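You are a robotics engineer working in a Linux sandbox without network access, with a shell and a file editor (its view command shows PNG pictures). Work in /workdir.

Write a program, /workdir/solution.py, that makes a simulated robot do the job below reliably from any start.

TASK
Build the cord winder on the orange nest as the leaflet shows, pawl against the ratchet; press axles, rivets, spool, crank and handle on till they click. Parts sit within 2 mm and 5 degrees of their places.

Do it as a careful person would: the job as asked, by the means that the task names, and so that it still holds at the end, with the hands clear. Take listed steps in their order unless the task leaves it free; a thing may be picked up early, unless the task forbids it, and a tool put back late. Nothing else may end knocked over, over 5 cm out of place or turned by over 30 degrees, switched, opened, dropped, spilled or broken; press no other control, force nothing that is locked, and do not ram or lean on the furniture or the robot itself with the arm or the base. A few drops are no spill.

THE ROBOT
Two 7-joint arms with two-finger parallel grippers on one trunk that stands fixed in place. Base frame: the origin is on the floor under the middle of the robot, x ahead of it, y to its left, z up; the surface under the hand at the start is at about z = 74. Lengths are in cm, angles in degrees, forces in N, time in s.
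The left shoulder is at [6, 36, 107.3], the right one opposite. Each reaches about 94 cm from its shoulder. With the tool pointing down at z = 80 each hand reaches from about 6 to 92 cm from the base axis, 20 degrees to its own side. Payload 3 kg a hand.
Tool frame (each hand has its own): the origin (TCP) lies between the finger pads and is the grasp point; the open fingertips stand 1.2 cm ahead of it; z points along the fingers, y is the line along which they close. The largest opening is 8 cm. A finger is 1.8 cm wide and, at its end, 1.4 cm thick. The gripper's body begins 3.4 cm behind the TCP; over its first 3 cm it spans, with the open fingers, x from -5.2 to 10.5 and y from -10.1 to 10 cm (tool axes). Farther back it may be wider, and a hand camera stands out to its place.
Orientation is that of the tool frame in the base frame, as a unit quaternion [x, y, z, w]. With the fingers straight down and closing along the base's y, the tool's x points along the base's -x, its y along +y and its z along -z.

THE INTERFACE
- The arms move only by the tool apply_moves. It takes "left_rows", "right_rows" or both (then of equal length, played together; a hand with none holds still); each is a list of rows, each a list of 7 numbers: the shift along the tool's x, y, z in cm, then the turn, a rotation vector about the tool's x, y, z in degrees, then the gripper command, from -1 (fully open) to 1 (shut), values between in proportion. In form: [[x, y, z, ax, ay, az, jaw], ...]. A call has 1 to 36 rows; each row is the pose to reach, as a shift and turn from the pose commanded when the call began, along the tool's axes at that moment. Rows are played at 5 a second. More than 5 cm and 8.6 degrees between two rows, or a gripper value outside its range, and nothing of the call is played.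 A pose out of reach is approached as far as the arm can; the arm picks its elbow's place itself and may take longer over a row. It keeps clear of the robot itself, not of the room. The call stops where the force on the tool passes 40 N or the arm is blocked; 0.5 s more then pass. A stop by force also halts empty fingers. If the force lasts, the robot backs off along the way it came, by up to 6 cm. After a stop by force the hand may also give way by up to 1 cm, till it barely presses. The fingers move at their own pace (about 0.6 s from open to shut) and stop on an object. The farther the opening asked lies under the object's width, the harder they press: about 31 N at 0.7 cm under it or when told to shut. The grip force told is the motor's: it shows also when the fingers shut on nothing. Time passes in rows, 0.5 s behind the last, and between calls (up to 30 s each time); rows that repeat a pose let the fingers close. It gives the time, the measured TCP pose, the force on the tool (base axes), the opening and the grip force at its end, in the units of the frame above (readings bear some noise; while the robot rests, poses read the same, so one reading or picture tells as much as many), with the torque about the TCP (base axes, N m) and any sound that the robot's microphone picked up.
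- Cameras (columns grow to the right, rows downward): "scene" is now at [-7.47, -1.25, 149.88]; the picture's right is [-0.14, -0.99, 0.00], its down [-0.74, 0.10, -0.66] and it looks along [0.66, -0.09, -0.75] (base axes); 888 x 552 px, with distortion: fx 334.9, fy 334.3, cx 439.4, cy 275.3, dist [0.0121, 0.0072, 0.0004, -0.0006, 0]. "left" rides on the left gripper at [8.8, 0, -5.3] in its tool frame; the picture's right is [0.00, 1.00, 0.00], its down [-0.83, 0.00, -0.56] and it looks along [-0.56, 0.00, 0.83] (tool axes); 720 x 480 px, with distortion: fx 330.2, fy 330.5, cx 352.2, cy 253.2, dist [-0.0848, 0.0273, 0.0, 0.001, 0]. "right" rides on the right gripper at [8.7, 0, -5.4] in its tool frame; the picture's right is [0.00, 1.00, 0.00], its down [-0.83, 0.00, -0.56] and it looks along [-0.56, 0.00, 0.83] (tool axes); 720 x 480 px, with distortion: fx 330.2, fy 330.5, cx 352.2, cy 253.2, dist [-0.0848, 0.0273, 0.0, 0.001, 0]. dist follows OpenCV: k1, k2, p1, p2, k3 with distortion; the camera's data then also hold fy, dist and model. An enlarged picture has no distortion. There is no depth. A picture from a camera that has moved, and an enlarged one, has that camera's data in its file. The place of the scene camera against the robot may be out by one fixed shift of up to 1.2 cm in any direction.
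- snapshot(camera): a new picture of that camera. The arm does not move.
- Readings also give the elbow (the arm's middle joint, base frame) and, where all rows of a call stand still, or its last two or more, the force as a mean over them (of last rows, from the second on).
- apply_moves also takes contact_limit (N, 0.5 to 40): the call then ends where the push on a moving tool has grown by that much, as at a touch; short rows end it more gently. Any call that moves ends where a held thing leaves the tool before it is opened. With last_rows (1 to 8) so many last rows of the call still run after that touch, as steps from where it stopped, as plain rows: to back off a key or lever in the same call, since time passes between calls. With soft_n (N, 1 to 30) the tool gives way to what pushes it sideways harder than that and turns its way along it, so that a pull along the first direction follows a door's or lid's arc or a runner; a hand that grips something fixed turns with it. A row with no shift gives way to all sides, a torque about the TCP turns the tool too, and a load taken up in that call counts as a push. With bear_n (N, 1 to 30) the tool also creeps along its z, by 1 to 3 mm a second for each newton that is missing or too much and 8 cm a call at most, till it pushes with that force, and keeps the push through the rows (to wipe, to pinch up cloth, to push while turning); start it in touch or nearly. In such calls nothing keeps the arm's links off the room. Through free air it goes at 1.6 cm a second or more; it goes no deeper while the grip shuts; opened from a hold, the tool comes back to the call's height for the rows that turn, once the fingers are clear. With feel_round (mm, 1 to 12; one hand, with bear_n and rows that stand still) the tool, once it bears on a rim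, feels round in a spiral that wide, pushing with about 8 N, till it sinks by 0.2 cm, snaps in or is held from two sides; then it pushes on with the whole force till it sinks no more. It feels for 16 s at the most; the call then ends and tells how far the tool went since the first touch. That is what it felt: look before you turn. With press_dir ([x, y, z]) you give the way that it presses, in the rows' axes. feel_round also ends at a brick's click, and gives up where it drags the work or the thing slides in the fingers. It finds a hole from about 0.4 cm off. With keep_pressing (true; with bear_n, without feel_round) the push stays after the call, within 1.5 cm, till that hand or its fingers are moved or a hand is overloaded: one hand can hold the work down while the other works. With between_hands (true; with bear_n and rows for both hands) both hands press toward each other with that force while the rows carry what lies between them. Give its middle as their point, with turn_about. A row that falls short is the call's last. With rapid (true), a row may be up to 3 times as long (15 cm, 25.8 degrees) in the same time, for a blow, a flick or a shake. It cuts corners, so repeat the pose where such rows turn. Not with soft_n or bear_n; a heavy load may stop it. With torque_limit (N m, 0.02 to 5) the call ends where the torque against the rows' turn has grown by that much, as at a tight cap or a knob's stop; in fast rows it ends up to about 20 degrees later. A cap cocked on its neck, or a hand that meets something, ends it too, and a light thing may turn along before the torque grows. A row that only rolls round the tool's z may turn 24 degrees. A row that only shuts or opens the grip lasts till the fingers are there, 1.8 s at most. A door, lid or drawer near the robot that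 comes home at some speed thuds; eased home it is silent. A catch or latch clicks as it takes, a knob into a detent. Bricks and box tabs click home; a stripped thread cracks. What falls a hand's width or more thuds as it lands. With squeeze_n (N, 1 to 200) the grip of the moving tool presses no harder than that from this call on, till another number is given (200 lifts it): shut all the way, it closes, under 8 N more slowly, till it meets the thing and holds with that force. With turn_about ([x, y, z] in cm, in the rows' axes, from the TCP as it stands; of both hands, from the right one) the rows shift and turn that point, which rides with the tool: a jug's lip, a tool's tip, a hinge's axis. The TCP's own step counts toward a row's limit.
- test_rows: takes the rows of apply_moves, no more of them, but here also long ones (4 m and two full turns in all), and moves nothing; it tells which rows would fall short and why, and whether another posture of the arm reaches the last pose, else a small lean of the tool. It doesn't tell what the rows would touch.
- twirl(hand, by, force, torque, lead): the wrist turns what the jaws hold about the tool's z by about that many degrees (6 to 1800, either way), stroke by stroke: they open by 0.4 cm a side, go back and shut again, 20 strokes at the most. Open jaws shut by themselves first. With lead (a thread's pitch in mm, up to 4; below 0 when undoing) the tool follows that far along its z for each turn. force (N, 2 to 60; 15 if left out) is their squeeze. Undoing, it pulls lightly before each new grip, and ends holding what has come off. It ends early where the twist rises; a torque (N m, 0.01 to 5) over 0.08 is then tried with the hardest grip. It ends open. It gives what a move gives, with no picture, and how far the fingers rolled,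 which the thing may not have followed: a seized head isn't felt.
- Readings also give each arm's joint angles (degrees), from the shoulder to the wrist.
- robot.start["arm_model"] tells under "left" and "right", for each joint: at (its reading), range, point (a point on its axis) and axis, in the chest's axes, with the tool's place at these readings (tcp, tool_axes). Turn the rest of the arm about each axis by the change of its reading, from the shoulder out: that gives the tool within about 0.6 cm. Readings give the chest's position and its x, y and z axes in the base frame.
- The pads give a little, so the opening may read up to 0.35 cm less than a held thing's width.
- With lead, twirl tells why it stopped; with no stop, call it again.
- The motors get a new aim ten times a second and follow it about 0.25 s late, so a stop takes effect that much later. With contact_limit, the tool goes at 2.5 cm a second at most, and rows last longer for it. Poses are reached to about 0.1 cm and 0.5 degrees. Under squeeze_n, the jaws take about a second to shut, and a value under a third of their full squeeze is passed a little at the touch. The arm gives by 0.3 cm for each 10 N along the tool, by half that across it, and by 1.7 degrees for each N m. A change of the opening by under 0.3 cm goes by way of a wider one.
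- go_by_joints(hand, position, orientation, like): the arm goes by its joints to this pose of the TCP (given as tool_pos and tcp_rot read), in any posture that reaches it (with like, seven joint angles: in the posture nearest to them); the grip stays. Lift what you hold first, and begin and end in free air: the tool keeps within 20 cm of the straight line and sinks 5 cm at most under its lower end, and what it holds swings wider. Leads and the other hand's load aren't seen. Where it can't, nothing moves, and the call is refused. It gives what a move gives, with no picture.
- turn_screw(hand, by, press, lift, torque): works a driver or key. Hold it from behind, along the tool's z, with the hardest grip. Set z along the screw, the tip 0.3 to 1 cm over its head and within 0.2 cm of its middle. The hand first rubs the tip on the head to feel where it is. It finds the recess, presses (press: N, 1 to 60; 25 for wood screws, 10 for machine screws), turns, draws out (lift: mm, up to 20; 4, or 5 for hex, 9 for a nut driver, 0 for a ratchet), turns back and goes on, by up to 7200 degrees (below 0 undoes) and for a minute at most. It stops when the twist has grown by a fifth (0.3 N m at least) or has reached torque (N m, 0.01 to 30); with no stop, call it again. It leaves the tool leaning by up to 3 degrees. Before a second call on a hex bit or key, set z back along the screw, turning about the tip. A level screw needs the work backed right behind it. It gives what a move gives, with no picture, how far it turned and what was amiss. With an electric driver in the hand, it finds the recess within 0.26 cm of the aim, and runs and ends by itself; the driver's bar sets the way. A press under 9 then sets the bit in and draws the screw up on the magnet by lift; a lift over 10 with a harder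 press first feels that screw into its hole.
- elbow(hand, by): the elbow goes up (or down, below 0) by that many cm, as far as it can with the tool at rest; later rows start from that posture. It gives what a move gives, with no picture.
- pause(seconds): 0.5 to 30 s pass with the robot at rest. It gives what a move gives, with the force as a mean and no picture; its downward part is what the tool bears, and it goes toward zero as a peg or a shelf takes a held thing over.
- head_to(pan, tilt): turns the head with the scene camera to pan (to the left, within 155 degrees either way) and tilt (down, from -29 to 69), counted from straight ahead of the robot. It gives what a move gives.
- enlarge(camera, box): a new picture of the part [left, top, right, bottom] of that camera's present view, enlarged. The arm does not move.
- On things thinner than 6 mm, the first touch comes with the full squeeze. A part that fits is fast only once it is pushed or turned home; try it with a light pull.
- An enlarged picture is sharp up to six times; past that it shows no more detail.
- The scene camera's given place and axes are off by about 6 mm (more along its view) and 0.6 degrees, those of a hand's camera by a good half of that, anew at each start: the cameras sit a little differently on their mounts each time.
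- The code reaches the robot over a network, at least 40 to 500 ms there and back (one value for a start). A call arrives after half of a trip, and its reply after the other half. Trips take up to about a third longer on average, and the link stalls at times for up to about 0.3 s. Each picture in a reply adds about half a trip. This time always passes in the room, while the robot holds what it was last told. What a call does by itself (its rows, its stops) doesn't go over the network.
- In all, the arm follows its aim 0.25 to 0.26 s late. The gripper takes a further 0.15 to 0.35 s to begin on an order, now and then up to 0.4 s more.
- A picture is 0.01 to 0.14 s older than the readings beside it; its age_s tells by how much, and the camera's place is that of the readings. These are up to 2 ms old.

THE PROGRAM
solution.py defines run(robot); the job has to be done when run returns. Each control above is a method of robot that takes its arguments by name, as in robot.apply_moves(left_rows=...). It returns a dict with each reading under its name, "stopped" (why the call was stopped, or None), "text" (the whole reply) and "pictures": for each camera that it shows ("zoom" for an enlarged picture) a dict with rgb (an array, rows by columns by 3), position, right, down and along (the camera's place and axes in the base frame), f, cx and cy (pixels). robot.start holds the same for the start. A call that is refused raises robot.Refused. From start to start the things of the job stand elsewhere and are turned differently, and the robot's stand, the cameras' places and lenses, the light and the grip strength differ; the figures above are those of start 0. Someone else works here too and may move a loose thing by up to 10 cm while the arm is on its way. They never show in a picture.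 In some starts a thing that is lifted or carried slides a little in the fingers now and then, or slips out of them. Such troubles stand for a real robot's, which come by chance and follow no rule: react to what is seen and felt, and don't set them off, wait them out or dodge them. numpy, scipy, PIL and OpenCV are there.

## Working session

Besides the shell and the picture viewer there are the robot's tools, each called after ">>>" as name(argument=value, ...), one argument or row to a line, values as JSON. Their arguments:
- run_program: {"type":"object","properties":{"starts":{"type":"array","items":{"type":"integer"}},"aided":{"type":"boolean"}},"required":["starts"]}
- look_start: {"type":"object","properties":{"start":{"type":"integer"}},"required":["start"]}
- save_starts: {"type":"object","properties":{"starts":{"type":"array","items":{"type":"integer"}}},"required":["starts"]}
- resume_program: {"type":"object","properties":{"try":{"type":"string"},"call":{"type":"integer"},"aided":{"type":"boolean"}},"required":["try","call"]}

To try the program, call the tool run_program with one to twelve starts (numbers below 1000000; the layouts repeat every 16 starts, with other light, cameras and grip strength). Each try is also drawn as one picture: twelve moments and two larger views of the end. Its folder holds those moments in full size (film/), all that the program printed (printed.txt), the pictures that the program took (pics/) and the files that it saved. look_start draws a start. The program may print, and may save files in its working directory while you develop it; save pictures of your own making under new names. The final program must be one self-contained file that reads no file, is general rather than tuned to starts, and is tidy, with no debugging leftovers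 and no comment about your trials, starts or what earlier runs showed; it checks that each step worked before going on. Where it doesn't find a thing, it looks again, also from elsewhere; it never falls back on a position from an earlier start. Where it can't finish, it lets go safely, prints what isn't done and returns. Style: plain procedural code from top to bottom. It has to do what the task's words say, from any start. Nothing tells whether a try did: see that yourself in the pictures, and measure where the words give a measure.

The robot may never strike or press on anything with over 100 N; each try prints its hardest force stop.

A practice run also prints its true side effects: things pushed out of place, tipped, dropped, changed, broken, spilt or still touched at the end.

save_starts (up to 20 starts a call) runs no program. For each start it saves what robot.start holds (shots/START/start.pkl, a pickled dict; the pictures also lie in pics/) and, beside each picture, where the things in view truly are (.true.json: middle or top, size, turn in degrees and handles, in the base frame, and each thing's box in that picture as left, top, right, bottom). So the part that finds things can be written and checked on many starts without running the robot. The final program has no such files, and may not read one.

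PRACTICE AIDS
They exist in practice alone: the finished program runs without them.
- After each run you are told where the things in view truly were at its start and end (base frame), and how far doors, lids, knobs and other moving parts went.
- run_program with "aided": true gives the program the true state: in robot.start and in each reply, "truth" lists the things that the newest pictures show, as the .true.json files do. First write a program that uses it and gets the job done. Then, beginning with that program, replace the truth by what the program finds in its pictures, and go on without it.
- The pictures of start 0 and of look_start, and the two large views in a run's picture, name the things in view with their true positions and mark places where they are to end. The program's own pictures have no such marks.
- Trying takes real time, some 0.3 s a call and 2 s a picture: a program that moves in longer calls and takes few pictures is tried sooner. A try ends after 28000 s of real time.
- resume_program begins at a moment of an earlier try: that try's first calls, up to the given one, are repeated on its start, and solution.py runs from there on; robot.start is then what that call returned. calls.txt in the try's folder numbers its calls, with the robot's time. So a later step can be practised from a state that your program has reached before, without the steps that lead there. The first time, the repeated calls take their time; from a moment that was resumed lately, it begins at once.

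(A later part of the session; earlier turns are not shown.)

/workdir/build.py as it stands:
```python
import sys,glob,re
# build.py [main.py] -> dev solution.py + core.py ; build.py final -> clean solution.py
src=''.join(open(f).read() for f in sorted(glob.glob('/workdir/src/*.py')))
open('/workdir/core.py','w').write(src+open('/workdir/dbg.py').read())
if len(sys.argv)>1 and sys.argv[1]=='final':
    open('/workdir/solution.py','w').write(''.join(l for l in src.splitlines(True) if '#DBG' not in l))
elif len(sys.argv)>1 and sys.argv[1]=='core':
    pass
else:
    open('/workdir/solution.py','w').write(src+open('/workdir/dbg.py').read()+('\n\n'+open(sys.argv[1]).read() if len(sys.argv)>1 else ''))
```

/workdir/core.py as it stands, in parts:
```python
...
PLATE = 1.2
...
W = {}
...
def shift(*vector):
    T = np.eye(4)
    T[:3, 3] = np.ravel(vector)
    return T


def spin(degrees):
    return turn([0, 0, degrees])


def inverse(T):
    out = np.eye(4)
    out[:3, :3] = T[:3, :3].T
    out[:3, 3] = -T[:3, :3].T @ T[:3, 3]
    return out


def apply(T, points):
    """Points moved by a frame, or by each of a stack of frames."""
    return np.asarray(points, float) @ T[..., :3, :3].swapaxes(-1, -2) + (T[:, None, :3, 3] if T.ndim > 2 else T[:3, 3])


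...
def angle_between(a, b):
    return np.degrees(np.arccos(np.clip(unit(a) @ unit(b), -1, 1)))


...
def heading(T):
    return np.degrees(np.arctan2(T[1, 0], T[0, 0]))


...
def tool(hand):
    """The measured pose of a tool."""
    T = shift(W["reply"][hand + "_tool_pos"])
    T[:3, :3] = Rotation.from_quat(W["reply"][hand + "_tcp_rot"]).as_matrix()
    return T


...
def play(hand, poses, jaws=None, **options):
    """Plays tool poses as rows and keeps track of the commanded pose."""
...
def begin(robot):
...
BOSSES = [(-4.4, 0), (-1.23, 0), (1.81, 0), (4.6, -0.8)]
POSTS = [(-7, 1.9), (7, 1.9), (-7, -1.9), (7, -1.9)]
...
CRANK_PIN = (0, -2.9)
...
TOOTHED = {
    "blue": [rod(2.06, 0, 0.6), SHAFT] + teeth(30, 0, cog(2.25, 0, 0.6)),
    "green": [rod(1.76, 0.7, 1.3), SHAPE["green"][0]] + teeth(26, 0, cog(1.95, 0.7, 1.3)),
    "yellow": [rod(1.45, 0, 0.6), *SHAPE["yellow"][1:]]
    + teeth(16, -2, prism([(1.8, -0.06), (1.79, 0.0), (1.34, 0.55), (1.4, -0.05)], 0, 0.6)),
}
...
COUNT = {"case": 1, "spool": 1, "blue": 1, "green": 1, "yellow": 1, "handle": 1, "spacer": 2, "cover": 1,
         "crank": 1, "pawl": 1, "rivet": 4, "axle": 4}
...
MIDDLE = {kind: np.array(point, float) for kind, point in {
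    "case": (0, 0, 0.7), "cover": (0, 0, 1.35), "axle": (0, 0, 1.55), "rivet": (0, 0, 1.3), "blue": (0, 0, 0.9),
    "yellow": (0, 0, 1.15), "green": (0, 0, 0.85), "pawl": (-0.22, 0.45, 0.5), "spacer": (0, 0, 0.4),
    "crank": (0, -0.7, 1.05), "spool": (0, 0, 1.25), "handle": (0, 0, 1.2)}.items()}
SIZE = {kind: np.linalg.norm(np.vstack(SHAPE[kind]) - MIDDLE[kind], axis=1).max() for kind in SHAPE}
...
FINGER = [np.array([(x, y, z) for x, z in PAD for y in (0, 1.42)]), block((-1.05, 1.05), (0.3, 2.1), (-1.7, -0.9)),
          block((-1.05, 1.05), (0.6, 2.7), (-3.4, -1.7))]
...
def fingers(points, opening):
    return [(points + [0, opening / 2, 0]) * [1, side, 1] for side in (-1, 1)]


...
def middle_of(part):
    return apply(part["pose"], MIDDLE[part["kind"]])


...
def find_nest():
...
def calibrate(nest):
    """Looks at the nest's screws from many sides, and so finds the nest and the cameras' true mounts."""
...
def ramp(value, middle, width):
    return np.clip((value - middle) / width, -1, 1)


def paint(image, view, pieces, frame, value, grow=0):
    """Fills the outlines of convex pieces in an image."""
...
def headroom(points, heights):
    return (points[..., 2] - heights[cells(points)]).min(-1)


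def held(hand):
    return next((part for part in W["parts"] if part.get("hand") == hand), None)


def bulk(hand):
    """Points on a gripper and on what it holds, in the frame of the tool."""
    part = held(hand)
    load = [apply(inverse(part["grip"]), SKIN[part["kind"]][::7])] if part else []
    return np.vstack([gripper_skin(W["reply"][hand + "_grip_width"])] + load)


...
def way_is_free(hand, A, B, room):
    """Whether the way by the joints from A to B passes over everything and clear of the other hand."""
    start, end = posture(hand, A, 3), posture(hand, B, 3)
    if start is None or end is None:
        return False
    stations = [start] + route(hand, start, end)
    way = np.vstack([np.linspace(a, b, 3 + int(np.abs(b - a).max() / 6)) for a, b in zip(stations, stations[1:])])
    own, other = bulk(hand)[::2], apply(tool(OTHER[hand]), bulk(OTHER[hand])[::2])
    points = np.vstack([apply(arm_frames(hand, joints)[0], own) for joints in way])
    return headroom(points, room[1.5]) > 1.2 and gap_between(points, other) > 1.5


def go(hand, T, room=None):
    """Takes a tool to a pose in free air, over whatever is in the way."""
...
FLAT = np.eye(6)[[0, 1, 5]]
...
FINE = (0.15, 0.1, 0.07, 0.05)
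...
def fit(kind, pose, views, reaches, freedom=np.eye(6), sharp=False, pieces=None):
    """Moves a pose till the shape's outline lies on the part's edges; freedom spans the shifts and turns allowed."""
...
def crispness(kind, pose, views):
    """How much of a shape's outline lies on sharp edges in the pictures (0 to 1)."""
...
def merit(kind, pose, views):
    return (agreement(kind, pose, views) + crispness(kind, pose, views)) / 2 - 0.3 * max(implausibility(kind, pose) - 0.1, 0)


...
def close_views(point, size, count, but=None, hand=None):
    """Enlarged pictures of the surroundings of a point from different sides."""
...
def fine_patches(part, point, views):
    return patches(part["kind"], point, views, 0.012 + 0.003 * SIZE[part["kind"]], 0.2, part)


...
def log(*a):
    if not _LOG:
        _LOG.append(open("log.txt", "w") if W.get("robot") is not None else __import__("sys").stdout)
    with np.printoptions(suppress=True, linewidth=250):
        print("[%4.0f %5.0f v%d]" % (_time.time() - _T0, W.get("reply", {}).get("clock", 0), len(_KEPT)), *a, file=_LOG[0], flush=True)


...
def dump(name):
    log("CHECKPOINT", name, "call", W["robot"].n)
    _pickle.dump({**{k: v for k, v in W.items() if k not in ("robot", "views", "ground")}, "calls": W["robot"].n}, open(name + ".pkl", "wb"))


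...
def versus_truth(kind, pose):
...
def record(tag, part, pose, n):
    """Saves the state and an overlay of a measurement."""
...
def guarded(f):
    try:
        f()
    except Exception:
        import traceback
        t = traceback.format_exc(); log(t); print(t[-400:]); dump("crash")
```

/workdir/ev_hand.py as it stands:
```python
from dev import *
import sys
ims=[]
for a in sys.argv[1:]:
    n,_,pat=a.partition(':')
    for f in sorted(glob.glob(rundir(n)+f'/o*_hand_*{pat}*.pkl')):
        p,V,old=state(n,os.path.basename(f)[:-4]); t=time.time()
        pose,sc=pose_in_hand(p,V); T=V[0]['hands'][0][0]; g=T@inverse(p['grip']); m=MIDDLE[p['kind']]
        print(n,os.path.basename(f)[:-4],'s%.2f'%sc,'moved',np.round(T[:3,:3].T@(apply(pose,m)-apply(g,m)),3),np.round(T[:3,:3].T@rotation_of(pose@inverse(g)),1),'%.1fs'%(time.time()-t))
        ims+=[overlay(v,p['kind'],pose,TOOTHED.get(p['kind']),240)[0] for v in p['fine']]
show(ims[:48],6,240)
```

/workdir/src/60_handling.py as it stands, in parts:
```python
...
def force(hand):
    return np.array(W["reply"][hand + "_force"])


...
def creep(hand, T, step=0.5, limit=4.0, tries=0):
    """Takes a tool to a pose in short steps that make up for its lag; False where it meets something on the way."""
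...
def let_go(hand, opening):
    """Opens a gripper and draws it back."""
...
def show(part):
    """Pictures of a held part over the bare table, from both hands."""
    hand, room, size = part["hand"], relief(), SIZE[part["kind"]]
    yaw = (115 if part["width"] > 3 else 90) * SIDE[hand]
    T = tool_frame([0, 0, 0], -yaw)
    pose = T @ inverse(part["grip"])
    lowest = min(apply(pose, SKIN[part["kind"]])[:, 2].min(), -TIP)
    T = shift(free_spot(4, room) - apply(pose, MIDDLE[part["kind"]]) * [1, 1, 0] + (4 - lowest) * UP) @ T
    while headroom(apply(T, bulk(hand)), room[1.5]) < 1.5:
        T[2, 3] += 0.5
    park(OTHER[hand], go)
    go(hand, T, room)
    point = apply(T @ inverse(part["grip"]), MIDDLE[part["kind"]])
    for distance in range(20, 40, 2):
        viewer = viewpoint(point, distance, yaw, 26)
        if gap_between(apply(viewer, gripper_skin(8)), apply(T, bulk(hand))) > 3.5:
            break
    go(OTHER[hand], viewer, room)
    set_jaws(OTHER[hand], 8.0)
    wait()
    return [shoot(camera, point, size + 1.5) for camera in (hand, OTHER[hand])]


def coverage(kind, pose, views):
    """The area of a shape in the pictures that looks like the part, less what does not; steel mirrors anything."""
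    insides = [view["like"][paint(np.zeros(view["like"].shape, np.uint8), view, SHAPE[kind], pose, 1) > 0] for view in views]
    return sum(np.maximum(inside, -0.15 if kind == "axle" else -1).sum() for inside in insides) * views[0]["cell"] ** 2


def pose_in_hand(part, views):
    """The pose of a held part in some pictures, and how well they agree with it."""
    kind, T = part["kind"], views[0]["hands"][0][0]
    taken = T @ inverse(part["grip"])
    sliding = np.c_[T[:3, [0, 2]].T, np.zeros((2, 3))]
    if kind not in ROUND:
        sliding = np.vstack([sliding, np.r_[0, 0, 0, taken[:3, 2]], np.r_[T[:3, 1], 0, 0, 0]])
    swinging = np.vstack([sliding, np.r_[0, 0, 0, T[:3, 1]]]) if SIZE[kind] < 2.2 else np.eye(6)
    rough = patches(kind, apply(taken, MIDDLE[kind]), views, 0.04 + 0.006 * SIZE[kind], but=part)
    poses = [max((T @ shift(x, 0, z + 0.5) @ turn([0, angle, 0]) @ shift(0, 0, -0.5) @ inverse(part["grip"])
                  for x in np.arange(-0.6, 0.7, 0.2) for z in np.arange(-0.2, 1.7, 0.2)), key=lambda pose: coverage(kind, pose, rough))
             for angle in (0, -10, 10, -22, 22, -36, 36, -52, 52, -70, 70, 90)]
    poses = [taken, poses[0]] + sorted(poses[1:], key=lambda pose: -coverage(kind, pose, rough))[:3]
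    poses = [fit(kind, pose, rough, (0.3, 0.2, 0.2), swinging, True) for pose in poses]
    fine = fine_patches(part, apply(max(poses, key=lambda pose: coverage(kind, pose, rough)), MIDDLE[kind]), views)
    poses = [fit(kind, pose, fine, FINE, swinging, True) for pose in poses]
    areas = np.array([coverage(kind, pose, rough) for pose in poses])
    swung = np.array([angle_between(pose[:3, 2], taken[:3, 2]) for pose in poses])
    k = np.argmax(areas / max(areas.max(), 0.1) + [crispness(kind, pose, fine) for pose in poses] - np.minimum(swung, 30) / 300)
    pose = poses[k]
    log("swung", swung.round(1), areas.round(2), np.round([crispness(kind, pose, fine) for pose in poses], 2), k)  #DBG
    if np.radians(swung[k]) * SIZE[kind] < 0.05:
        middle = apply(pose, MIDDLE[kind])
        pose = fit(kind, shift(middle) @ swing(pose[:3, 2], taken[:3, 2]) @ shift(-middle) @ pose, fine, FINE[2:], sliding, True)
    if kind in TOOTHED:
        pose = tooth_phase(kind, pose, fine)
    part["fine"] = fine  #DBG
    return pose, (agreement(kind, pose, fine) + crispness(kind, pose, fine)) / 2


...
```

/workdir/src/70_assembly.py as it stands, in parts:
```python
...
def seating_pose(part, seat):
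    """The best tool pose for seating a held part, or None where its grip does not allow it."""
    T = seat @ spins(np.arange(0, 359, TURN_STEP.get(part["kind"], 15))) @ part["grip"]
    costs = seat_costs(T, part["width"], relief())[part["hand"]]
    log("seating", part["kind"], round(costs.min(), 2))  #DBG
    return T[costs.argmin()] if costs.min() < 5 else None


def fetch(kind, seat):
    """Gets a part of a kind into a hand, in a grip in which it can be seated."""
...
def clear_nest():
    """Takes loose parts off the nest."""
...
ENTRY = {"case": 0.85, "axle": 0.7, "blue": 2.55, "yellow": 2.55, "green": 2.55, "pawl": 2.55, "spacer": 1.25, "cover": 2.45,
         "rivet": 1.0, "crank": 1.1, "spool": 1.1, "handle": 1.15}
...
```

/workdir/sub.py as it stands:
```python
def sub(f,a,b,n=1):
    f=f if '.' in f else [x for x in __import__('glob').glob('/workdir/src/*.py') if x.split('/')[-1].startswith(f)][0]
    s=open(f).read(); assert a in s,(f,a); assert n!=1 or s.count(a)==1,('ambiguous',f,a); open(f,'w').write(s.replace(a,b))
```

View /workdir/pics/a.png

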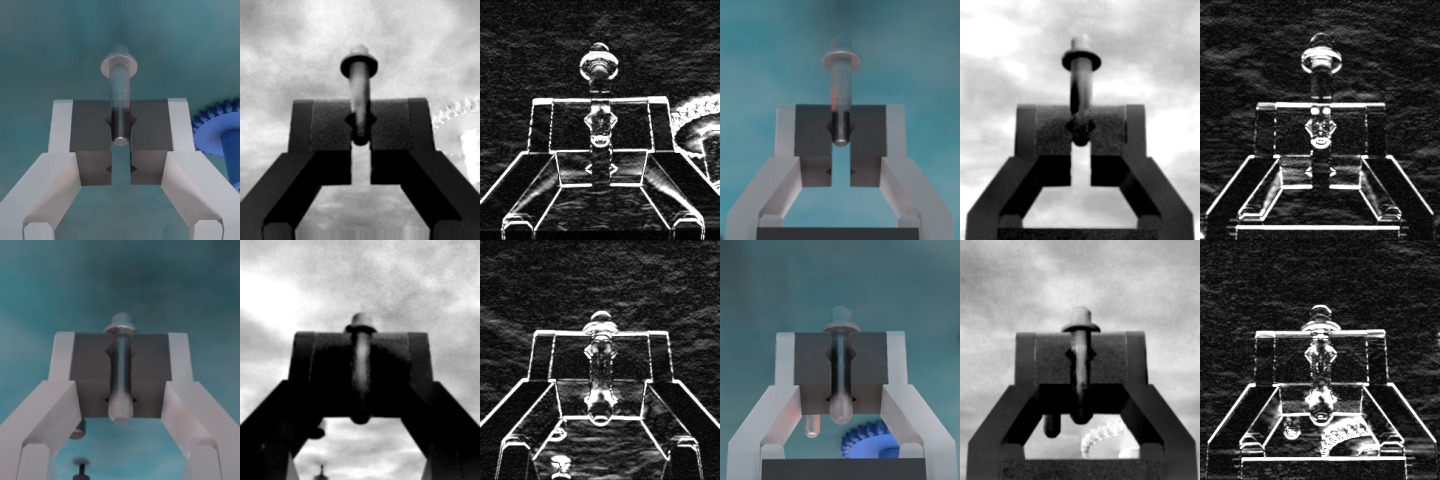

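```bash
cd /workdir && python3 - <<'E'
from sub import sub
sub('30','''        paint(hidden, view, [side for piece in FINGER for side in fingers(piece, opening)] + body, frame, 1, grow + 2)
''','''        paint(hidden, view, fingers(FINGER[0], opening), frame, 1, grow - 1)
        paint(hidden, view, [side for piece in FINGER[1:] for side in fingers(piece, opening)] + body, frame, 1, grow + 2)
''')
sub('30','''    maps["spool"] =''','''    maps["steel"] = np.where(bare, np.maximum(maps["plain"], 0.6 * ramp(-teal / usual, -0.8, 0.12)), maps["plain"])
    maps["spool"] =''')
sub('15','"axle": "plain"','"axle": "steel"')
sub('60','0.04 + 0.006 * SIZE[kind], but=part','0.02 + 0.008 * SIZE[kind], but=part')
sub('60','max(areas.max(), 0.1)','max(areas.max(), 0.5)')
sub('60','-0.15 if kind == "axle"','-0.4 if kind == "axle"')
E
python3 build.py core; timeout 300 python3 ev_hand.py 21 22; OUT=b timeout 300 python3 ev_close.py 16,20 16,24 18,16 18,19 axle | tr ';' '\n' | cut -c1-150
```

```text
[   1   227 v0] swung [ 1.   1.   6.   8.5 19.6] [84.07 84.07 76.59 69.21 59.35] [0.98 0.98 0.68 0.49 0.53] 0
21 o006_hand_case s0.95 moved [ 0.059  0.03  -0.017] [ 0.8  0.6 -0.2] 1.1s
[   2   312 v0] swung [0.5 0.5 1.1 1.1 8.8] [15.38 15.38 15.31 15.43 14.99] [0.64 0.64 0.65 0.66 0.61] 3
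21 o012_hand_blue s0.76 moved [0.044 0.01  0.006] [ 0.2 -1.1  0.2] 0.7s
[   3   394 v0] swung [ 1.2  1.2  1.2 61.9 69.3] [1.06 1.06 1.06 1.07 1.06] [0.94 0.94 0.94 0.91 0.93] 0
21 o018_hand_spacer s0.87 moved [ 0.099 -0.    -0.055] [0. 0. 0.] 0.5s
[   4   603 v0] swung [ 0.8  0.8  8.8  5.  22.7] [117.05 117.05 104.91 108.59  84.46] [0.99 0.99 0.84 0.55 0.52] 0
22 o025_hand_case s0.97 moved [-0.144  0.006 -0.086] [-0.8 -0.1 -0. ] 1.0s
[   4   714 v0] swung [ 2.3  0.8  0.9  0.6 13.2] [0.99 2.11 2.11 2.11 1.93] [0.39 0.85 0.85 0.85 0.75] 3
22 o034_hand_axle s0.86 moved [ 0.042 -0.     1.142] [-0.  0.  0.] 0.5s
[   5   780 v0] swung [ 2.7  2.7  2.7 33.6  3.3] [1.56 1.56 1.56 1.42 1.55] [0.88 0.88 0.88 0.79 0.89] 4
22 o040_hand_axle s0.86 moved [ 0.423 -0.    -0.329] [ 0.  -3.3  0. ] 0.5s
20 axle s0.77 t96/96 e0.11 [(0, 0.4), (96, 0.8), (96, 0.8), (96, 0.8), (87, 0.62), (96, 0.8)]
 axle s0.83 t0/0 e0.06 [(0, 0.91), (0, 0.86), (175, 0.57), (61, 0.49), (61, 0.49), (0, 0.86)]
 axle s0.83 t0/0 e0.06 [(0, 0.92), (0, 0.87), (178, 0.59), (78, 0.45), (91, 0.38), (0, 0.88)]
 axle s0.82 t0/0 e0.06 [(0, 0.91), (0, 0.86), (180, 0.6), (70, 0.4), (58, 0.46), (0, 0.86)]
24 axle s0.83 t0/0 e0.07 [(0, 0.93), (1, 0.89), (180, 0.68), (65, 0.44), (65, 0.41), (1, 0.89)]
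 axle s0.85 t0/0 e0.09 [(0, 0.92), (1, 0.86), (179, 0.61), (68, 0.39), (93, 0.37), (1, 0.86)]
 axle s0.78 t74/74 e0.04 [(0, 0.39), (74, 0.83), (74, 0.83), (74, 0.83), (74, 0.83), (74, 0.83)]
 axle s0.80 t0/0 e0.07 [(0, 0.92), (0, 0.87), (178, 0.57), (89, 0.46), (90, 0.35), (0, 0.87)]
16 axle s0.85 t0/0 e0.04 [(0, 0.93), (0, 0.88), (174, 0.57), (61, 0.42), (92, 0.37), (0, 0.88)]
 axle s0.87 t0/0 e0.02 [(0, 0.94), (0, 0.89), (179, 0.64), (91, 0.38), (91, 0.38), (0, 0.89)]
 axle s0.89 t0/0 e0.06 [(0, 0.94), (0, 0.89), (177, 0.58), (71, 0.43), (91, 0.38), (0, 0.89)]
 axle s0.83 t0/0 e0.06 [(0, 0.93), (0, 0.88), (175, 0.55), (56, 0.42), (94, 0.34), (0, 0.88)]
19 axle s0.89 t0/0 e0.03 [(0, 0.96), (0, 0.91), (178, 0.67), (64, 0.43), (91, 0.37), (0, 0.9)]
 axle s0.87 t0/0 e0.03 [(0, 0.95), (0, 0.9), (179, 0.65), (91, 0.37), (91, 0.37), (0, 0.9)]
 axle s0.86 t0/0 e0.08 [(0, 0.94), (0, 0.89), (175, 0.55), (58, 0.45), (93, 0.33), (0, 0.89)]
 axle s0.79 t0/0 e0.04 [(0, 0.88), (0, 0.84), (177, 0.56), (70, 0.38), (89, 0.47), (0, 0.84)]
```

View /workdir/pics/a.png

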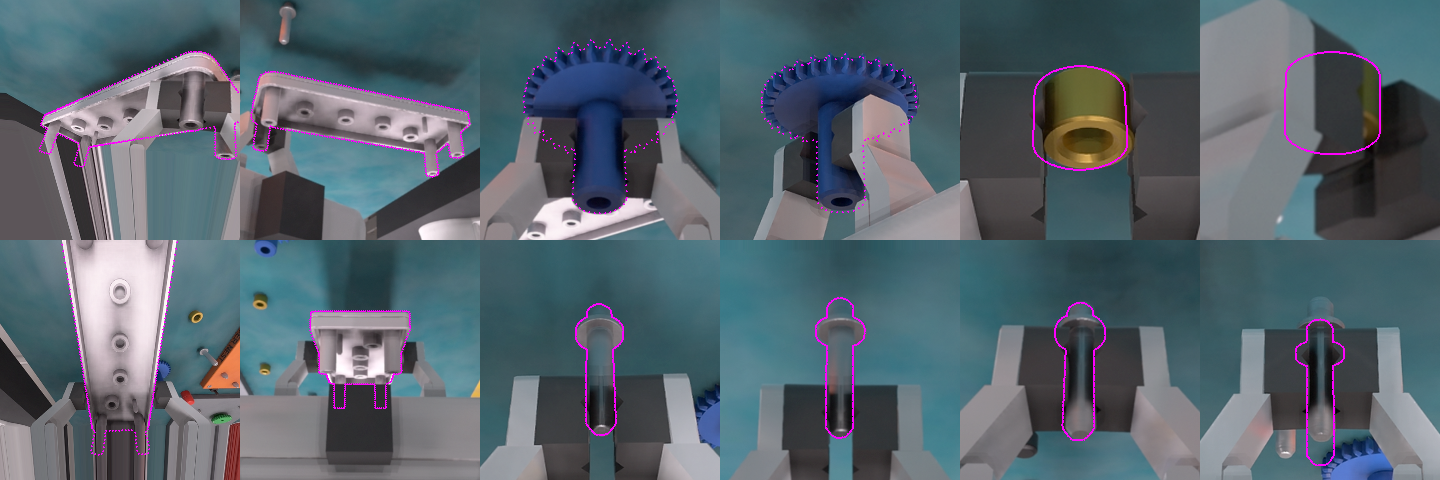

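```bash
cd /workdir && python3 - <<'E'
from sub import sub
sub('35','''            total, count = total + (steps ** 2 / (steps ** 2 + 0.15 ** 2))[free].sum(), count + free.sum()
''','''            rarity = free / ((normals @ normals.T) ** 8).sum(1)
            total, count = total + rarity @ (steps ** 2 / (steps ** 2 + 0.15 ** 2)), count + rarity.sum()
''')
sub('60','''    k = np.argmax(areas / max(areas.max(), 0.5) + [crispness(kind, pose, fine) for pose in poses] - np.minimum(swung, 30) / 300)
''','''    x, _, z = np.array([(pose - taken)[:3] @ np.r_[MIDDLE[kind], 1] @ T[:3, :3] for pose in poses]).T
    doubts = np.minimum(swung, 30) / 300 + 0.12 * abs(x) + 0.04 * abs(z) + 0.25 * np.maximum(-z, 0)
    k = np.argmax(areas / max(areas.max(), 0.5) + [crispness(kind, pose, fine) for pose in poses] - doubts)
''')
E
python3 build.py core; timeout 300 python3 ev_hand.py 21 22; OUT=b timeout 500 python3 ev_close.py 16,20 16,24 18,16 18,19 | tr ';' '\n' | cut -c1-150
```

```text
[   1   227 v0] swung [ 1.   1.   6.   8.5 19.6] [84.07 84.07 76.59 69.21 59.35] [0.98 0.98 0.61 0.54 0.52] 0
21 o006_hand_case s0.95 moved [ 0.059  0.03  -0.017] [ 0.8  0.6 -0.2] 1.0s
[   2   312 v0] swung [0.5 0.5 1.1 1.1 8.8] [15.38 15.38 15.31 15.43 14.99] [0.65 0.65 0.66 0.65 0.62] 3
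21 o012_hand_blue s0.75 moved [0.044 0.01  0.006] [ 0.2 -1.1  0.2] 0.7s
[   3   394 v0] swung [ 1.2  1.2  1.2 61.9 69.3] [1.06 1.06 1.06 1.07 1.06] [0.92 0.92 0.92 0.91 0.93] 0
21 o018_hand_spacer s0.86 moved [ 0.099 -0.    -0.055] [0. 0. 0.] 0.5s
[   4   603 v0] swung [ 0.8  0.8  8.8  5.  22.7] [117.05 117.05 104.91 108.59  84.46] [0.99 0.99 0.85 0.6  0.49] 0
22 o025_hand_case s0.96 moved [-0.144  0.006 -0.086] [-0.8 -0.1 -0. ] 1.1s
[   4   714 v0] swung [ 2.3  0.8  0.9  0.6 13.2] [0.99 2.11 2.11 2.11 1.93] [0.4  0.82 0.82 0.82 0.67] 3
22 o034_hand_axle s0.85 moved [ 0.042 -0.     1.142] [-0.  0.  0.] 0.6s
[   5   780 v0] swung [ 2.7  2.7  2.7 33.6  3.3] [1.56 1.56 1.56 1.42 1.55] [0.9  0.9  0.9  0.82 0.91] 2
22 o040_hand_axle s0.87 moved [-0.063 -0.     0.048] [ 0.   2.7 -0. ] 0.6s
20 blue s0.75 t16/15 e0.10 dy1.9 [(0, 0.71), (16, 0.81), (16, 0.81), (118, 0.55), (16, 0.8), (16, 0.81)]
 rivet s0.01 t0/180 e0.93 [(0, 0.36), (108, 0.31), (107, 0.31), (106, 0.3), (86, 0.23), (176, 0.24)]
24 green s0.63 t0/0 e0.18 dy-0.8 [(0, 0.78), (1, 0.73), (179, 0.61), (5, 0.68), (7, 0.67), (1, 0.72)]
 cover s0.83 t0/0 e0.15 dy-0.1 [(0, 0.91)] [np.float64(0.25), np.float64(0.016)]
 crank s0.59 t0 [(0, 0.84), (80, 0.51), (6, 0.54), (22, 0.46), (169, 0.43), (33, 0.38)]
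16 crank s0.80 t90 [(0, 0.65), (90, 0.89), (90, 0.89), (18, 0.66), (17, 0.68), (90, 0.89)]
19 pawl s0.53 t0/0 e0.10 dy1.2 [(0, 0.71), (3, 0.66), (3, 0.66), (87, 0.55), (84, 0.55), (3, 0.66)]
```

```bash
cd /workdir && python3 - <<'E'
from sub import sub
s=open('src/60_handling.py').read()
a=s.index('    poses = [taken, poses[0]] + sorted'); b=s.index('    if kind in TOOTHED:')
s=s[:a]+'''    poses = [taken, poses[0]] * 2 + sorted(poses[1:], key=lambda pose: -coverage(kind, pose, rough))[:3]
    freedoms = [sliding] * 2 + [swinging] * 5
    poses = [fit(kind, pose, rough, (0.3, 0.2, 0.2), freedom, True) for pose, freedom in zip(poses, freedoms)]
    fine = fine_patches(part, apply(max(poses, key=lambda pose: coverage(kind, pose, rough)), MIDDLE[kind]), views)
    poses = [fit(kind, pose, fine, FINE, freedom, True) for pose, freedom in zip(poses, freedoms)]
    areas = np.array([coverage(kind, pose, rough) for pose in poses])
    swung = np.array([angle_between(pose[:3, 2], taken[:3, 2]) for pose in poses])
    x, _, z = np.array([(pose - taken)[:3] @ np.r_[MIDDLE[kind], 1] @ T[:3, :3] for pose in poses]).T
    doubts = np.interp(swung, [0, 0.2, 30], [0, 0.03, 0.12]) + 0.12 * abs(x) + 0.04 * abs(z) + 0.25 * np.maximum(-z, 0)
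    pose = poses[np.argmax(areas / max(areas.max(), 0.5) + [crispness(kind, pose, fine) for pose in poses] - doubts)]
    log("swung", swung.round(1), areas.round(2), np.round([crispness(kind, pose, fine) for pose in poses], 2))  #DBG
'''+s[b:]
open('src/60_handling.py','w').write(s)
sub('60','''    return np.array(W["reply"][hand + "_force"])''','''    return np.array(W["reply"].get(hand + "_mean force", W["reply"][hand + "_force"]))''')
sub('33','headroom(points, room[1.5]) > 1.2','headroom(points, room[1.5]) > (2 if held(hand) else 1.2)')
sub('60','headroom(apply(T, bulk(hand)), room[1.5]) < 1.5','headroom(apply(T, bulk(hand)), room[1.5]) < 2.3')
s=open('src/70_assembly.py').read()
s=s[:s.index('ENTRY = ')]+'''ENTRY = {"case": 0.85, "axle": 0.62, "blue": 2.55, "yellow": 2.55, "green": 2.55, "pawl": 2.55, "spacer": 1.25, "cover": 2.4,
         "rivet": 1.0, "crank": 1.1, "spool": 1.1, "handle": 1.15}
CLICKS = ("axle", "rivet", "crank", "spool", "handle")
STEPS = [("case", (0, 0, 0))] + [("axle", (*at, 0.38)) for at in BOSSES] \\
    + [(kind, (*BOSSES[k], 1.23)) for kind, k in (("blue", 0), ("yellow", 2), ("pawl", 3), ("green", 1))] \\
    + [("spacer", (*BOSSES[k], 2.53)) for k in (1, 3)] + [("cover", (0, 0, 1.0))] + [("rivet", (*at, 2.7)) for at in POSTS] \\
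    + [("crank", (*BOSSES[0], 3.8)), ("spool", (*BOSSES[2], 3.8)), ("handle", (BOSSES[0][0], CRANK_PIN[1], 5.4))]


def sink(hand, T, limit):
    """Lowers a tool toward a pose, giving way sideways, till it bears with a force; tells how much too high it stays."""
    for _ in range(40):
        push, gap = force(hand), tool(hand)[2, 3] - T[2, 3]
        log("   sink %.2f" % gap, np.round(tool(hand)[:2, 3] - T[:2, 3], 2), push, W["reply"].get("heard", ""))  #DBG
        if push[2] > limit or "heard" in W["reply"] or gap < -0.4 or tool(hand)[2, 3] - W["aim"][hand][2, 3] > 0.65:
            break
        give = 0.015 * push[:2] * (abs(push[:2]) > 1)
        if play(hand, [shift(*give, -0.2) @ W["aim"][hand]] * 3)["stopped"]:
            break
    return tool(hand)[2, 3] - T[2, 3]


def press(hand):
    """Presses down harder and harder, and tells whether something clicked."""
    for newtons in (16, 23, 30):
        if "heard" in W["reply"]:
            break
        play(hand, [W["aim"][hand]] * 8, bear_n=newtons, press_dir=(-tool(hand)[2, :3]).tolist())
        log("   press", newtons, np.round(tool(hand)[:3, 3], 2), force(hand), W["reply"].get("heard", ""))  #DBG
    return "heard" in W["reply"]


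def ease(hand):
    """Takes the load off a tool that bears on something."""
    play(hand, [tool(hand)] * 2)
'''
open('src/70_assembly.py','w').write(s)
E
cat > m.py <<'E'
def put(kind, at):
    seat = (W["case"] if kind != "case" else W["nest"]) @ shift(at)
    part = fetch(kind, seat)
    hand, T = part["hand"], seating_pose(part, seat)
    e = ENTRY[kind]
    home = T
    if kind == "pawl": T = seat @ spin(-9) @ inverse(seat) @ T
    go(hand, shift(0, 0, e + 2) @ T)
    creep(hand, shift(0, 0, e + 0.25) @ T, tries=3)
    gap = sink(hand, T, 11 if kind in CLICKS else 4)
    if kind in CLICKS:
        log("CLICK", press(hand), round(tool(hand)[2, 3] - T[2, 3], 2))
    ease(hand)
    log("GAP", kind, round(gap, 2), round(tool(hand)[2, 3] - T[2, 3], 2), force(hand))
    if kind == "pawl":
        for a in range(6):
            play(hand, [seat @ spin(2) @ inverse(seat) @ W["aim"][hand]] * 3)
            log("twist", force(hand), W["reply"][hand + "_moment"])
    let_go(hand, part["width"] + 0.7)
    part["seated"] = True
    views = close_views(apply(W["nest"], [at[0] / 3, 0, 2]), 7.5, 3, part, hand)
    log("placed", versus_truth(kind, part["pose"])); record("seat", part, seat, len(views))
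    if kind == "case":
        fine = fine_patches(part, middle_of(part), views)
        W["case"] = part["pose"] = fit("case", seat, fine, (0.3, 0.2) + FINE, FLAT, True)
        log("CASE", (inverse(W["nest"]) @ W["case"])[:3, 3], heading(W["case"]), merit("case", W["case"], fine))

def main():
    W["nest"] = calibrate(find_nest())
    W["table"] = W["nest"][2, 3] - PLATE
    log("nest", W["nest"][:3, 3], heading(W["nest"]))
    W["parts"] = [{"kind": k, "pose": None} for k in COUNT for _ in range(COUNT[k])]
    clear_nest()
    dump("cleared")
    for k, (kind, at) in enumerate(STEPS[:11]):
        put(kind, at)
        dump("s%d" % k)

def run(robot):
    begin(robot)
    guarded(main)
E
python3 build.py m.py; timeout 300 python3 ev_hand.py 21 22 | grep -v swung
```

```text
21 o006_hand_case s0.94 moved [ 0.038  0.038 -0.02 ] [ 0.  -0.  -0.3] 1.2s
21 o012_hand_blue s0.74 moved [ 0.11   0.    -0.009] [ 0.   0.  -0.1] 1.0s
21 o018_hand_spacer s0.86 moved [ 0.098  0.    -0.054] [0. 0. 0.] 0.6s
22 o025_hand_case s0.97 moved [-0.11   0.017 -0.074] [-0.1  0.   0.2] 1.1s
22 o034_hand_axle s0.86 moved [ 0.041 -0.     1.143] [0. 0. 0.] 0.7s
22 o040_hand_axle s0.87 moved [-0.063 -0.     0.048] [ 0.   2.7 -0. ] 0.8s
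```

>>> run_program(
  starts=[2,19],
  aided=true,
)

```text
start 2: the program ran to its end; ended at 1068 s after 735 calls; force stops 0; side effects: none; picture: runs/023_start2/film.png
truly, at the start (base frame, cm): white gear case middle [81.6, 10.4, 75.7], turned -80.0 degrees; clear gear cover middle [82.8, -11.1, 75.3], turned -91.0 degrees; blue drive gear middle [77.5, -28.4, 75.8], turned 3.0 degrees; green idler gear middle [47.6, -1.5, 74.6], turned 2.0 degrees; yellow ratchet gear middle [69.7, -24.9, 77.0], turned -119.0 degrees; long black pawl middle [69.9, 26.7, 75.9], turned 27.0 degrees; brass spacer middle [49.6, 5.2, 74.4], turned 135.0 degrees; brass spacer middle [52.9, -7.6, 74.4], turned 3.0 degrees; steel axle middle [50.0, 26.2, 75.7], turned 10.0 degrees; steel axle middle [57.4, 1.4, 75.7], turned -7.0 degrees; steel axle middle [56.1, 10.5, 75.7], turned 115.0 degrees; steel axle middle [79.9, 25.8, 75.7], turned -81.0 degrees; black push rivet middle [60.4, -10.7, 74.9], turned 154.0 degrees; black push rivet middle [56.4, 4.7, 74.9], turned 4.0 degrees; black push rivet middle [87.4, 32.8, 74.9], turned -176.0 degrees; black push rivet middle [46.4, 3.6, 74.9], turned 83.0 degrees
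truly, at the end (base frame, cm): white gear case middle [64.0, 1.5, 76.9], turned -89.0 degrees; clear gear cover middle [82.8, -11.1, 75.3], turned -91.0 degrees; blue drive gear middle [63.9, 5.9, 78.3], turned 91.0 degrees; green idler gear middle [44.2, -9.4, 74.6], turned -1.0 degrees; yellow ratchet gear middle [64.0, -0.3, 78.3], turned -90.0 degrees; long black pawl middle [64.0, -2.7, 77.0], turned -87.0 degrees; brass spacer middle [49.6, 5.2, 74.4], turned 135.0 degrees; brass spacer middle [52.9, -7.6, 74.4], turned 3.0 degrees; steel axle middle [64.0, -0.3, 77.3], turned 9.0 degrees; steel axle middle [63.9, 5.9, 77.3], turned -15.0 degrees; steel axle middle [63.9, 2.7, 77.3], turned 97.0 degrees; steel axle middle [63.2, -3.1, 77.3], turned -116.0 degrees; black push rivet middle [60.4, -10.7, 74.9], turned 154.0 degrees; black push rivet middle [56.4, 4.7, 74.9], turned 4.0 degrees; black push rivet middle [87.4, 32.8, 74.9], turned -176.0 degrees; black push rivet middle [46.4, 3.6, 74.9], turned 83.0 degrees
   go(OTHER[hand], viewer, room)
    ~~^^^^^^^^^^^^^^^^^^^^^^^^^^^
  File "solution.py", line 808, in go
    travel(hand, B)
    ~~~~~~^^^^^^^^^
  File "solution.py", line 245, in travel
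    take_posture(hand, end, T)
    ~~~~~~~~~~~~^^^^^^^^^^^^^^
  File "solution.py", line 235, in take_posture
    raise Trouble("the arm was stopped on its way")
<run_path>.Trouble: the arm was stopped on its way

start 19: the program ran to its end; ended at 1844 s after 1205 calls; force stops 0; side effects: none; picture: runs/023_start19/film.png
truly, at the start (base frame, cm): white gear case middle [75.1, 7.1, 75.7], turned -91.0 degrees; clear gear cover middle [73.1, -17.8, 75.3], turned -81.0 degrees; blue drive gear middle [49.2, -2.8, 75.8], turned -63.0 degrees; green idler gear middle [60.8, -1.8, 75.8], turned 25.0 degrees; yellow ratchet gear middle [58.1, -15.5, 76.5], turned -3.0 degrees; long black pawl middle [65.2, 20.0, 75.9], turned 102.0 degrees; brass spacer middle [57.0, -8.6, 75.6], turned -15.0 degrees; brass spacer middle [47.0, -17.0, 74.4], turned -168.0 degrees; steel axle middle [77.4, 17.4, 75.7], turned -16.0 degrees; steel axle middle [48.6, 32.9, 75.7], turned 93.0 degrees; steel axle middle [38.7, 18.3, 75.7], turned -6.0 degrees; steel axle middle [63.7, 8.2, 75.7], turned -113.0 degrees; black push rivet middle [77.7, 30.8, 74.9], turned 31.0 degrees; black push rivet middle [71.7, 22.5, 74.9], turned -136.0 degrees; black push rivet middle [49.9, 13.2, 74.9], turned 115.0 degrees; black push rivet middle [68.5, -2.2, 74.9], turned -80.0 degrees
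truly, at the end (base frame, cm): white gear case middle [58.9, -3.5, 76.9], turned -90.0 degrees; clear gear cover middle [73.1, -17.8, 75.3], turned -81.0 degrees; blue drive gear middle [58.9, 0.9, 78.2], turned -53.0 degrees; green idler gear middle [59.0, -2.3, 79.2], turned 35.0 degrees; yellow ratchet gear middle [57.8, -4.2, 77.9], turned 64.0 degrees; long black pawl middle [59.0, -7.7, 77.2], turned -86.0 degrees; brass spacer middle [45.0, -1.8, 74.4], turned 46.0 degrees; brass spacer middle [47.0, -17.0, 74.4], turned -168.0 degrees; steel axle middle [58.9, -2.4, 77.4], turned -104.0 degrees; steel axle middle [58.9, 0.9, 77.3], turned -134.0 degrees; black push rivet middle [77.7, 30.8, 74.9], turned 31.0 degrees; black push rivet middle [71.7, 22.5, 74.9], turned -136.0 degrees; black push rivet middle [49.9, 13.2, 74.9], turned 115.0 degrees; black push rivet middle [68.5, -2.2, 74.9], turned -80.0 degrees; spool of red cord middle [63.6, -28.1, 76.4], turned 42.0 degrees; black crank middle [65.8, -40.2, 75.4], turned -91.0 degrees
Traceback (most recent call last):
  File "solution.py", line 1906, in guarded
    f()
    ~^^
  File "solution.py", line 1947, in main
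    put(kind, at)
    ~~~^^^^^^^^^^
  File "solution.py", line 1914, in put
    part = fetch(kind, seat)
  File "solution.py", line 1754, in fetch
    raise Trouble(f"the {kind} cannot be got hold of")
<run_path>.Trouble: the spacer cannot be got hold of
```

```bash
cd /workdir; cat > lg.sh <<'E'
#!/bin/bash
# lg.sh run [pattern-to-exclude]
grep -v "play\|travel\|merits\|swung\|seating\|still there\|ends \|bores${2:+\\|$2}" runs/$1/log.txt | cut -c7-190 | sed 's/  */ /g'
E
chmod +x lg.sh; ./lg.sh 023_start2 "sink\|File\|\^\|^ " | head -90
```

```text
 79 v19] calib 61 rms mm 0.173 [-0.43 -0.107 0.583 -0.136 0.442 0.246 0.161 -0.43 -0.133 -0.139 0.323 0.23 -0.043 0.008 0.03 -0.003]
 79 v19] calib 61 rms mm 0.173 [-0.43 -0.109 0.583 -0.14 0.443 0.247 0.16 -0.432 -0.133 -0.142 0.325 0.232 -0.043 0.009 0.03 -0.003]
 79 v19] nest [63.9567173 1.50864741 75.22981773] -90.00325878598441
 141 v35] FOUND case 0.99 spool 0.91 blue 0.97 green 0.90 yellow 0.99 handle 0.94 spacer 0.95 spacer 0.93 cover 0.88 crank 0.95 pawl 0.94 rivet 0.89 rivet 0.90 rivet 0.92 rivet 0.90 a
 185 v38] LOCATE spool 0.88 [ 66.89 -10.1 75.07] 1 
 185 v38] PICK spool right cost 0.45 w 4.4 lean 1 tip [0. 0. 0.35]
 212 v41] IN HAND spool score 0.81 moved(tool) [ 0.11 0.033 -0.059] [ 0.9 -2.1 -0.8] 
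 217 v41] SET DOWN spool 0.03 [39.5 1. 75.6]
 228 v41] CHECKPOINT cleared call 148
 245 v44] LOCATE case 0.96 [81.57 10.41 74.03] 0 TRUTH d [-0.03 0.01 0.03] tilt 0.0/0 yaw -79.5/-80.0
 245 v44] PICK case left cost 1.26 w 1.0 lean 0 tip [-7. -1.9 1.35]
 273 v47] IN HAND case score 0.95 moved(tool) [-0.052 0.025 0.087] [ 0. -0. -0.1] TRUTH d [-0.01 -0.04 -0.04] tilt 0.1/0 yaw -120.0/-120.0
 279 v47] SET DOWN case 0.02 [40.6 20.1 76.6]
 310 v50] LOCATE case 0.95 [44.32 13.79 74.03] 0 TRUTH d [-0.08 -0.01 0.03] tilt 0.0/0 yaw -75.2/-75.0
 310 v50] PICK case left cost 1.12 w 5.8 lean 0 tip [0. 0. 0.25]
 336 v53] IN HAND case score 0.84 moved(tool) [-0.011 -0.014 0.651] [ 0. -0. -0.4] TRUTH d [-0.01 -0.03 0.04] tilt 0.1/0 yaw -114.5/-115.0
 362 v53] GAP case -0.17 -0.17 [-0.8 0.9 0.4]
 381 v56] placed TRUTH d [-0.04 -0.08 -0.14] tilt 0.1/0 yaw -90.1/-90.0
 381 v56] CASE [ 0.0153121 -0.00125094 0. ] -89.98825860588319 0.8837062644764127
 381 v56] CHECKPOINT s0 call 259
 394 v59] LOCATE axle 0.68 [57.35 1.36 74.03] 0 TRUTH d [-0.05 -0.04 0.03] tilt 0.0/0 yaw -6.1/-7.0
 394 v59] PICK axle left cost 0.47 w 0.6 lean 0 tip [ 0. -0. 1.45]
 418 v62] IN HAND axle score 0.89 moved(tool) [-0.036 0. 0.055] [-0. 3.5 -0. ] TRUTH d [-0.03 -0.06 -0.04] tilt 3.4/0 yaw -14.7/-15.0
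 439 v62] CLICK True -0.07
 440 v62] GAP axle -0.07 -0.07 [-0.6 0.2 0.1]
 460 v65] placed TRUTH d [-0. -0.13 -0.06] tilt 0.1/3 yaw -15.0/-15.0
 460 v65] CHECKPOINT s1 call 316
 473 v68] LOCATE axle 0.81 [56.04 10.47 74.03] 0 TRUTH d [-0.06 -0.03 0.03] tilt 0.0/0 yaw 5.0/115.0
 473 v68] PICK axle left cost 0.45 w 0.6 lean 0 tip [ 0. -0. 1.15]
 497 v71] IN HAND axle score 0.81 moved(tool) [ 0.007 -0. -0.011] [0. 1.1 0. ] TRUTH d [ 0.05 -0.02 0. ] tilt 1.0/0 yaw -44.6/65.0
 518 v71] press 16 [64.04 2.67 77.88] [-2.87 2.13 14.05] snap
 518 v71] CLICK True -0.08
 520 v71] GAP axle 0.28 -0.08 [-2.99 2.19 15.55]
 541 v74] placed TRUTH d [ 0.07 -0.04 -0.07] tilt 0.3/0 yaw -14.9/96.0
 541 v74] CHECKPOINT s2 call 372
 555 v77] LOCATE axle 0.81 [49.99 26.17 74.03] 0 TRUTH d [-0.01 -0.03 0.03] tilt 0.0/0 yaw 4.2/10.0
 555 v77] PICK axle left cost 0.45 w 0.6 lean 0 tip [ 0. -0. 1.15]
 579 v80] IN HAND axle score 0.87 moved(tool) [-0.016 -0. -0.006] [0. 2.5 0. ] TRUTH d [-0.02 -0.03 0.01] tilt 2.3/0 yaw -29.9/-23.0
 600 v80] CLICK True 0.02
 601 v80] GAP axle 0.02 0.02 [-0.5 3. 0.7]
 622 v83] placed TRUTH d [ 0.03 -0.02 0.03] tilt 0.5/2 yaw -0.1/9.0
 622 v83] CHECKPOINT s3 call 428
 635 v86] LOCATE axle 0.89 [79.88 25.76 74.03] 0 TRUTH d [-0.02 -0.04 0.03] tilt 0.0/0 yaw 7.1/-81.0
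 635 v86] PICK axle left cost 0.61 w 0.6 lean 0 tip [ 0. -0. 1.65]
 659 v89] IN HAND axle score 0.88 moved(tool) [-0.009 -0. 0.019] [0. 0. 0.] TRUTH d [-0.02 -0.04 -0.05] tilt 0.4/0 yaw -30.2/-118.0
 684 v89] CLICK True -0.13
 685 v89] GAP axle -0.13 -0.12 [0. 0. 0.6]
 705 v92] placed TRUTH d [ 0.03 0.01 -0.11] tilt 0.2/1 yaw -30.2/-116.0
 705 v92] CHECKPOINT s4 call 487
 726 v95] LOCATE blue 0.8 [ 77.51 -28.37 74.03] 0 TRUTH d [0.01 0.03 0.08] tilt 0.0/0 yaw 3.0/3.0
 726 v95] PICK blue right cost 0.7 w 1.4 lean 0 tip [0. 0. 1.25]
 758 v98] IN HAND blue score 0.79 moved(tool) [ 0.157 -0.106 -0.01 ] [ 0.1 -1.3 0.6] TRUTH d [ 0.09 -0.15 0.05] tilt 1.1/0 yaw 74.2/75.0
 790 v98] GAP blue -0.04 -0.03 [-0.3 0.6 1.2]
 812 v101] placed TRUTH d [ 0.11 -0.13 -0.02] tilt 0.2/1 yaw 89.9/91.0
 812 v101] CHECKPOINT s5 call 560
 828 v104] LOCATE yellow 0.84 [ 69.74 -24.89 75.23] 0 TRUTH d [0.04 0.01 0.08] tilt 0.0/0 yaw 61.0/-119.0
 828 v104] PICK yellow right cost 0.97 w 1.4 lean 0 tip [ 0. -0. 2.65]
 859 v107] IN HAND yellow score 0.86 moved(tool) [ 0.109 -0. 0.04 ] [-0. 0. 0.7] TRUTH d [ 0.01 -0.1 -0.03] tilt 0.1/0 yaw 104.6/-75.0
 894 v107] GAP yellow -0.05 -0.04 [-0.5 -0.5 0.7]
 915 v110] placed TRUTH d [ 0.02 -0.08 -0.03] tilt 0.1/1 yaw 90.3/-90.0
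 915 v110] CHECKPOINT s6 call 631
 933 v113] LOCATE pawl 0.67 [70.67 26.15 75.23] 0 TRUTH d [ 0.03 -0.02 -0.02] tilt 0.0/0 yaw 28.9/27.0
 933 v113] PICK pawl left cost 2.18 w 1.3 lean 0 tip [0. 0. 0.75]
 960 v116] IN HAND pawl score 0.93 moved(tool) [-0.001 0.032 0.028] [ 0. -0. 1.8] TRUTH d [ 0.04 0.04 -0.02] tilt 0.1/1 yaw -91.7/-92.0
 994 v116] GAP pawl -0.11 -0.1 [0.6 0.8 0.4]
 996 v116] twist [ 0.31 0.48 -0.13] [-0.03, -0.02, -0.03]
 997 v116] twist [-0.22 -0.17 0.12] [0.0, 0.0, -0.01]
 998 v116] twist [-0.08 0.25 -0.16] [0.0, -0.02, -0.01]
 999 v116] twist [ 0.26 -0.23 -0.02] [0.05, 0.05, 0.0]
 1001 v116] twist [0.09 0.96 0. ] [0.01, 0.01, 0.01]
 1002 v116] twist [-0.08 0.35 0.19] [0.02, -0.06, -0.01]
 1020 v119] placed TRUTH d [0.04 0.02 0.02] tilt 0.1/0 yaw -87.0/-87.0
 1020 v119] CHECKPOINT s7 call 705
 1041 v122] LOCATE green 0.69 [47.63 -1.54 74. ] 0 TRUTH d [ 0.03 -0.04 0.06] tilt 0.0/0 yaw 1.9/2.0
 1041 v122] PICK green left cost 1.25 w 4.18 lean 0 tip [-0. -0. 0.3]
 1068 v123] Traceback (most recent call last):
ath>.Trouble: the arm was stopped on its way

 1068 v123] CHECKPOINT crash call 735
```

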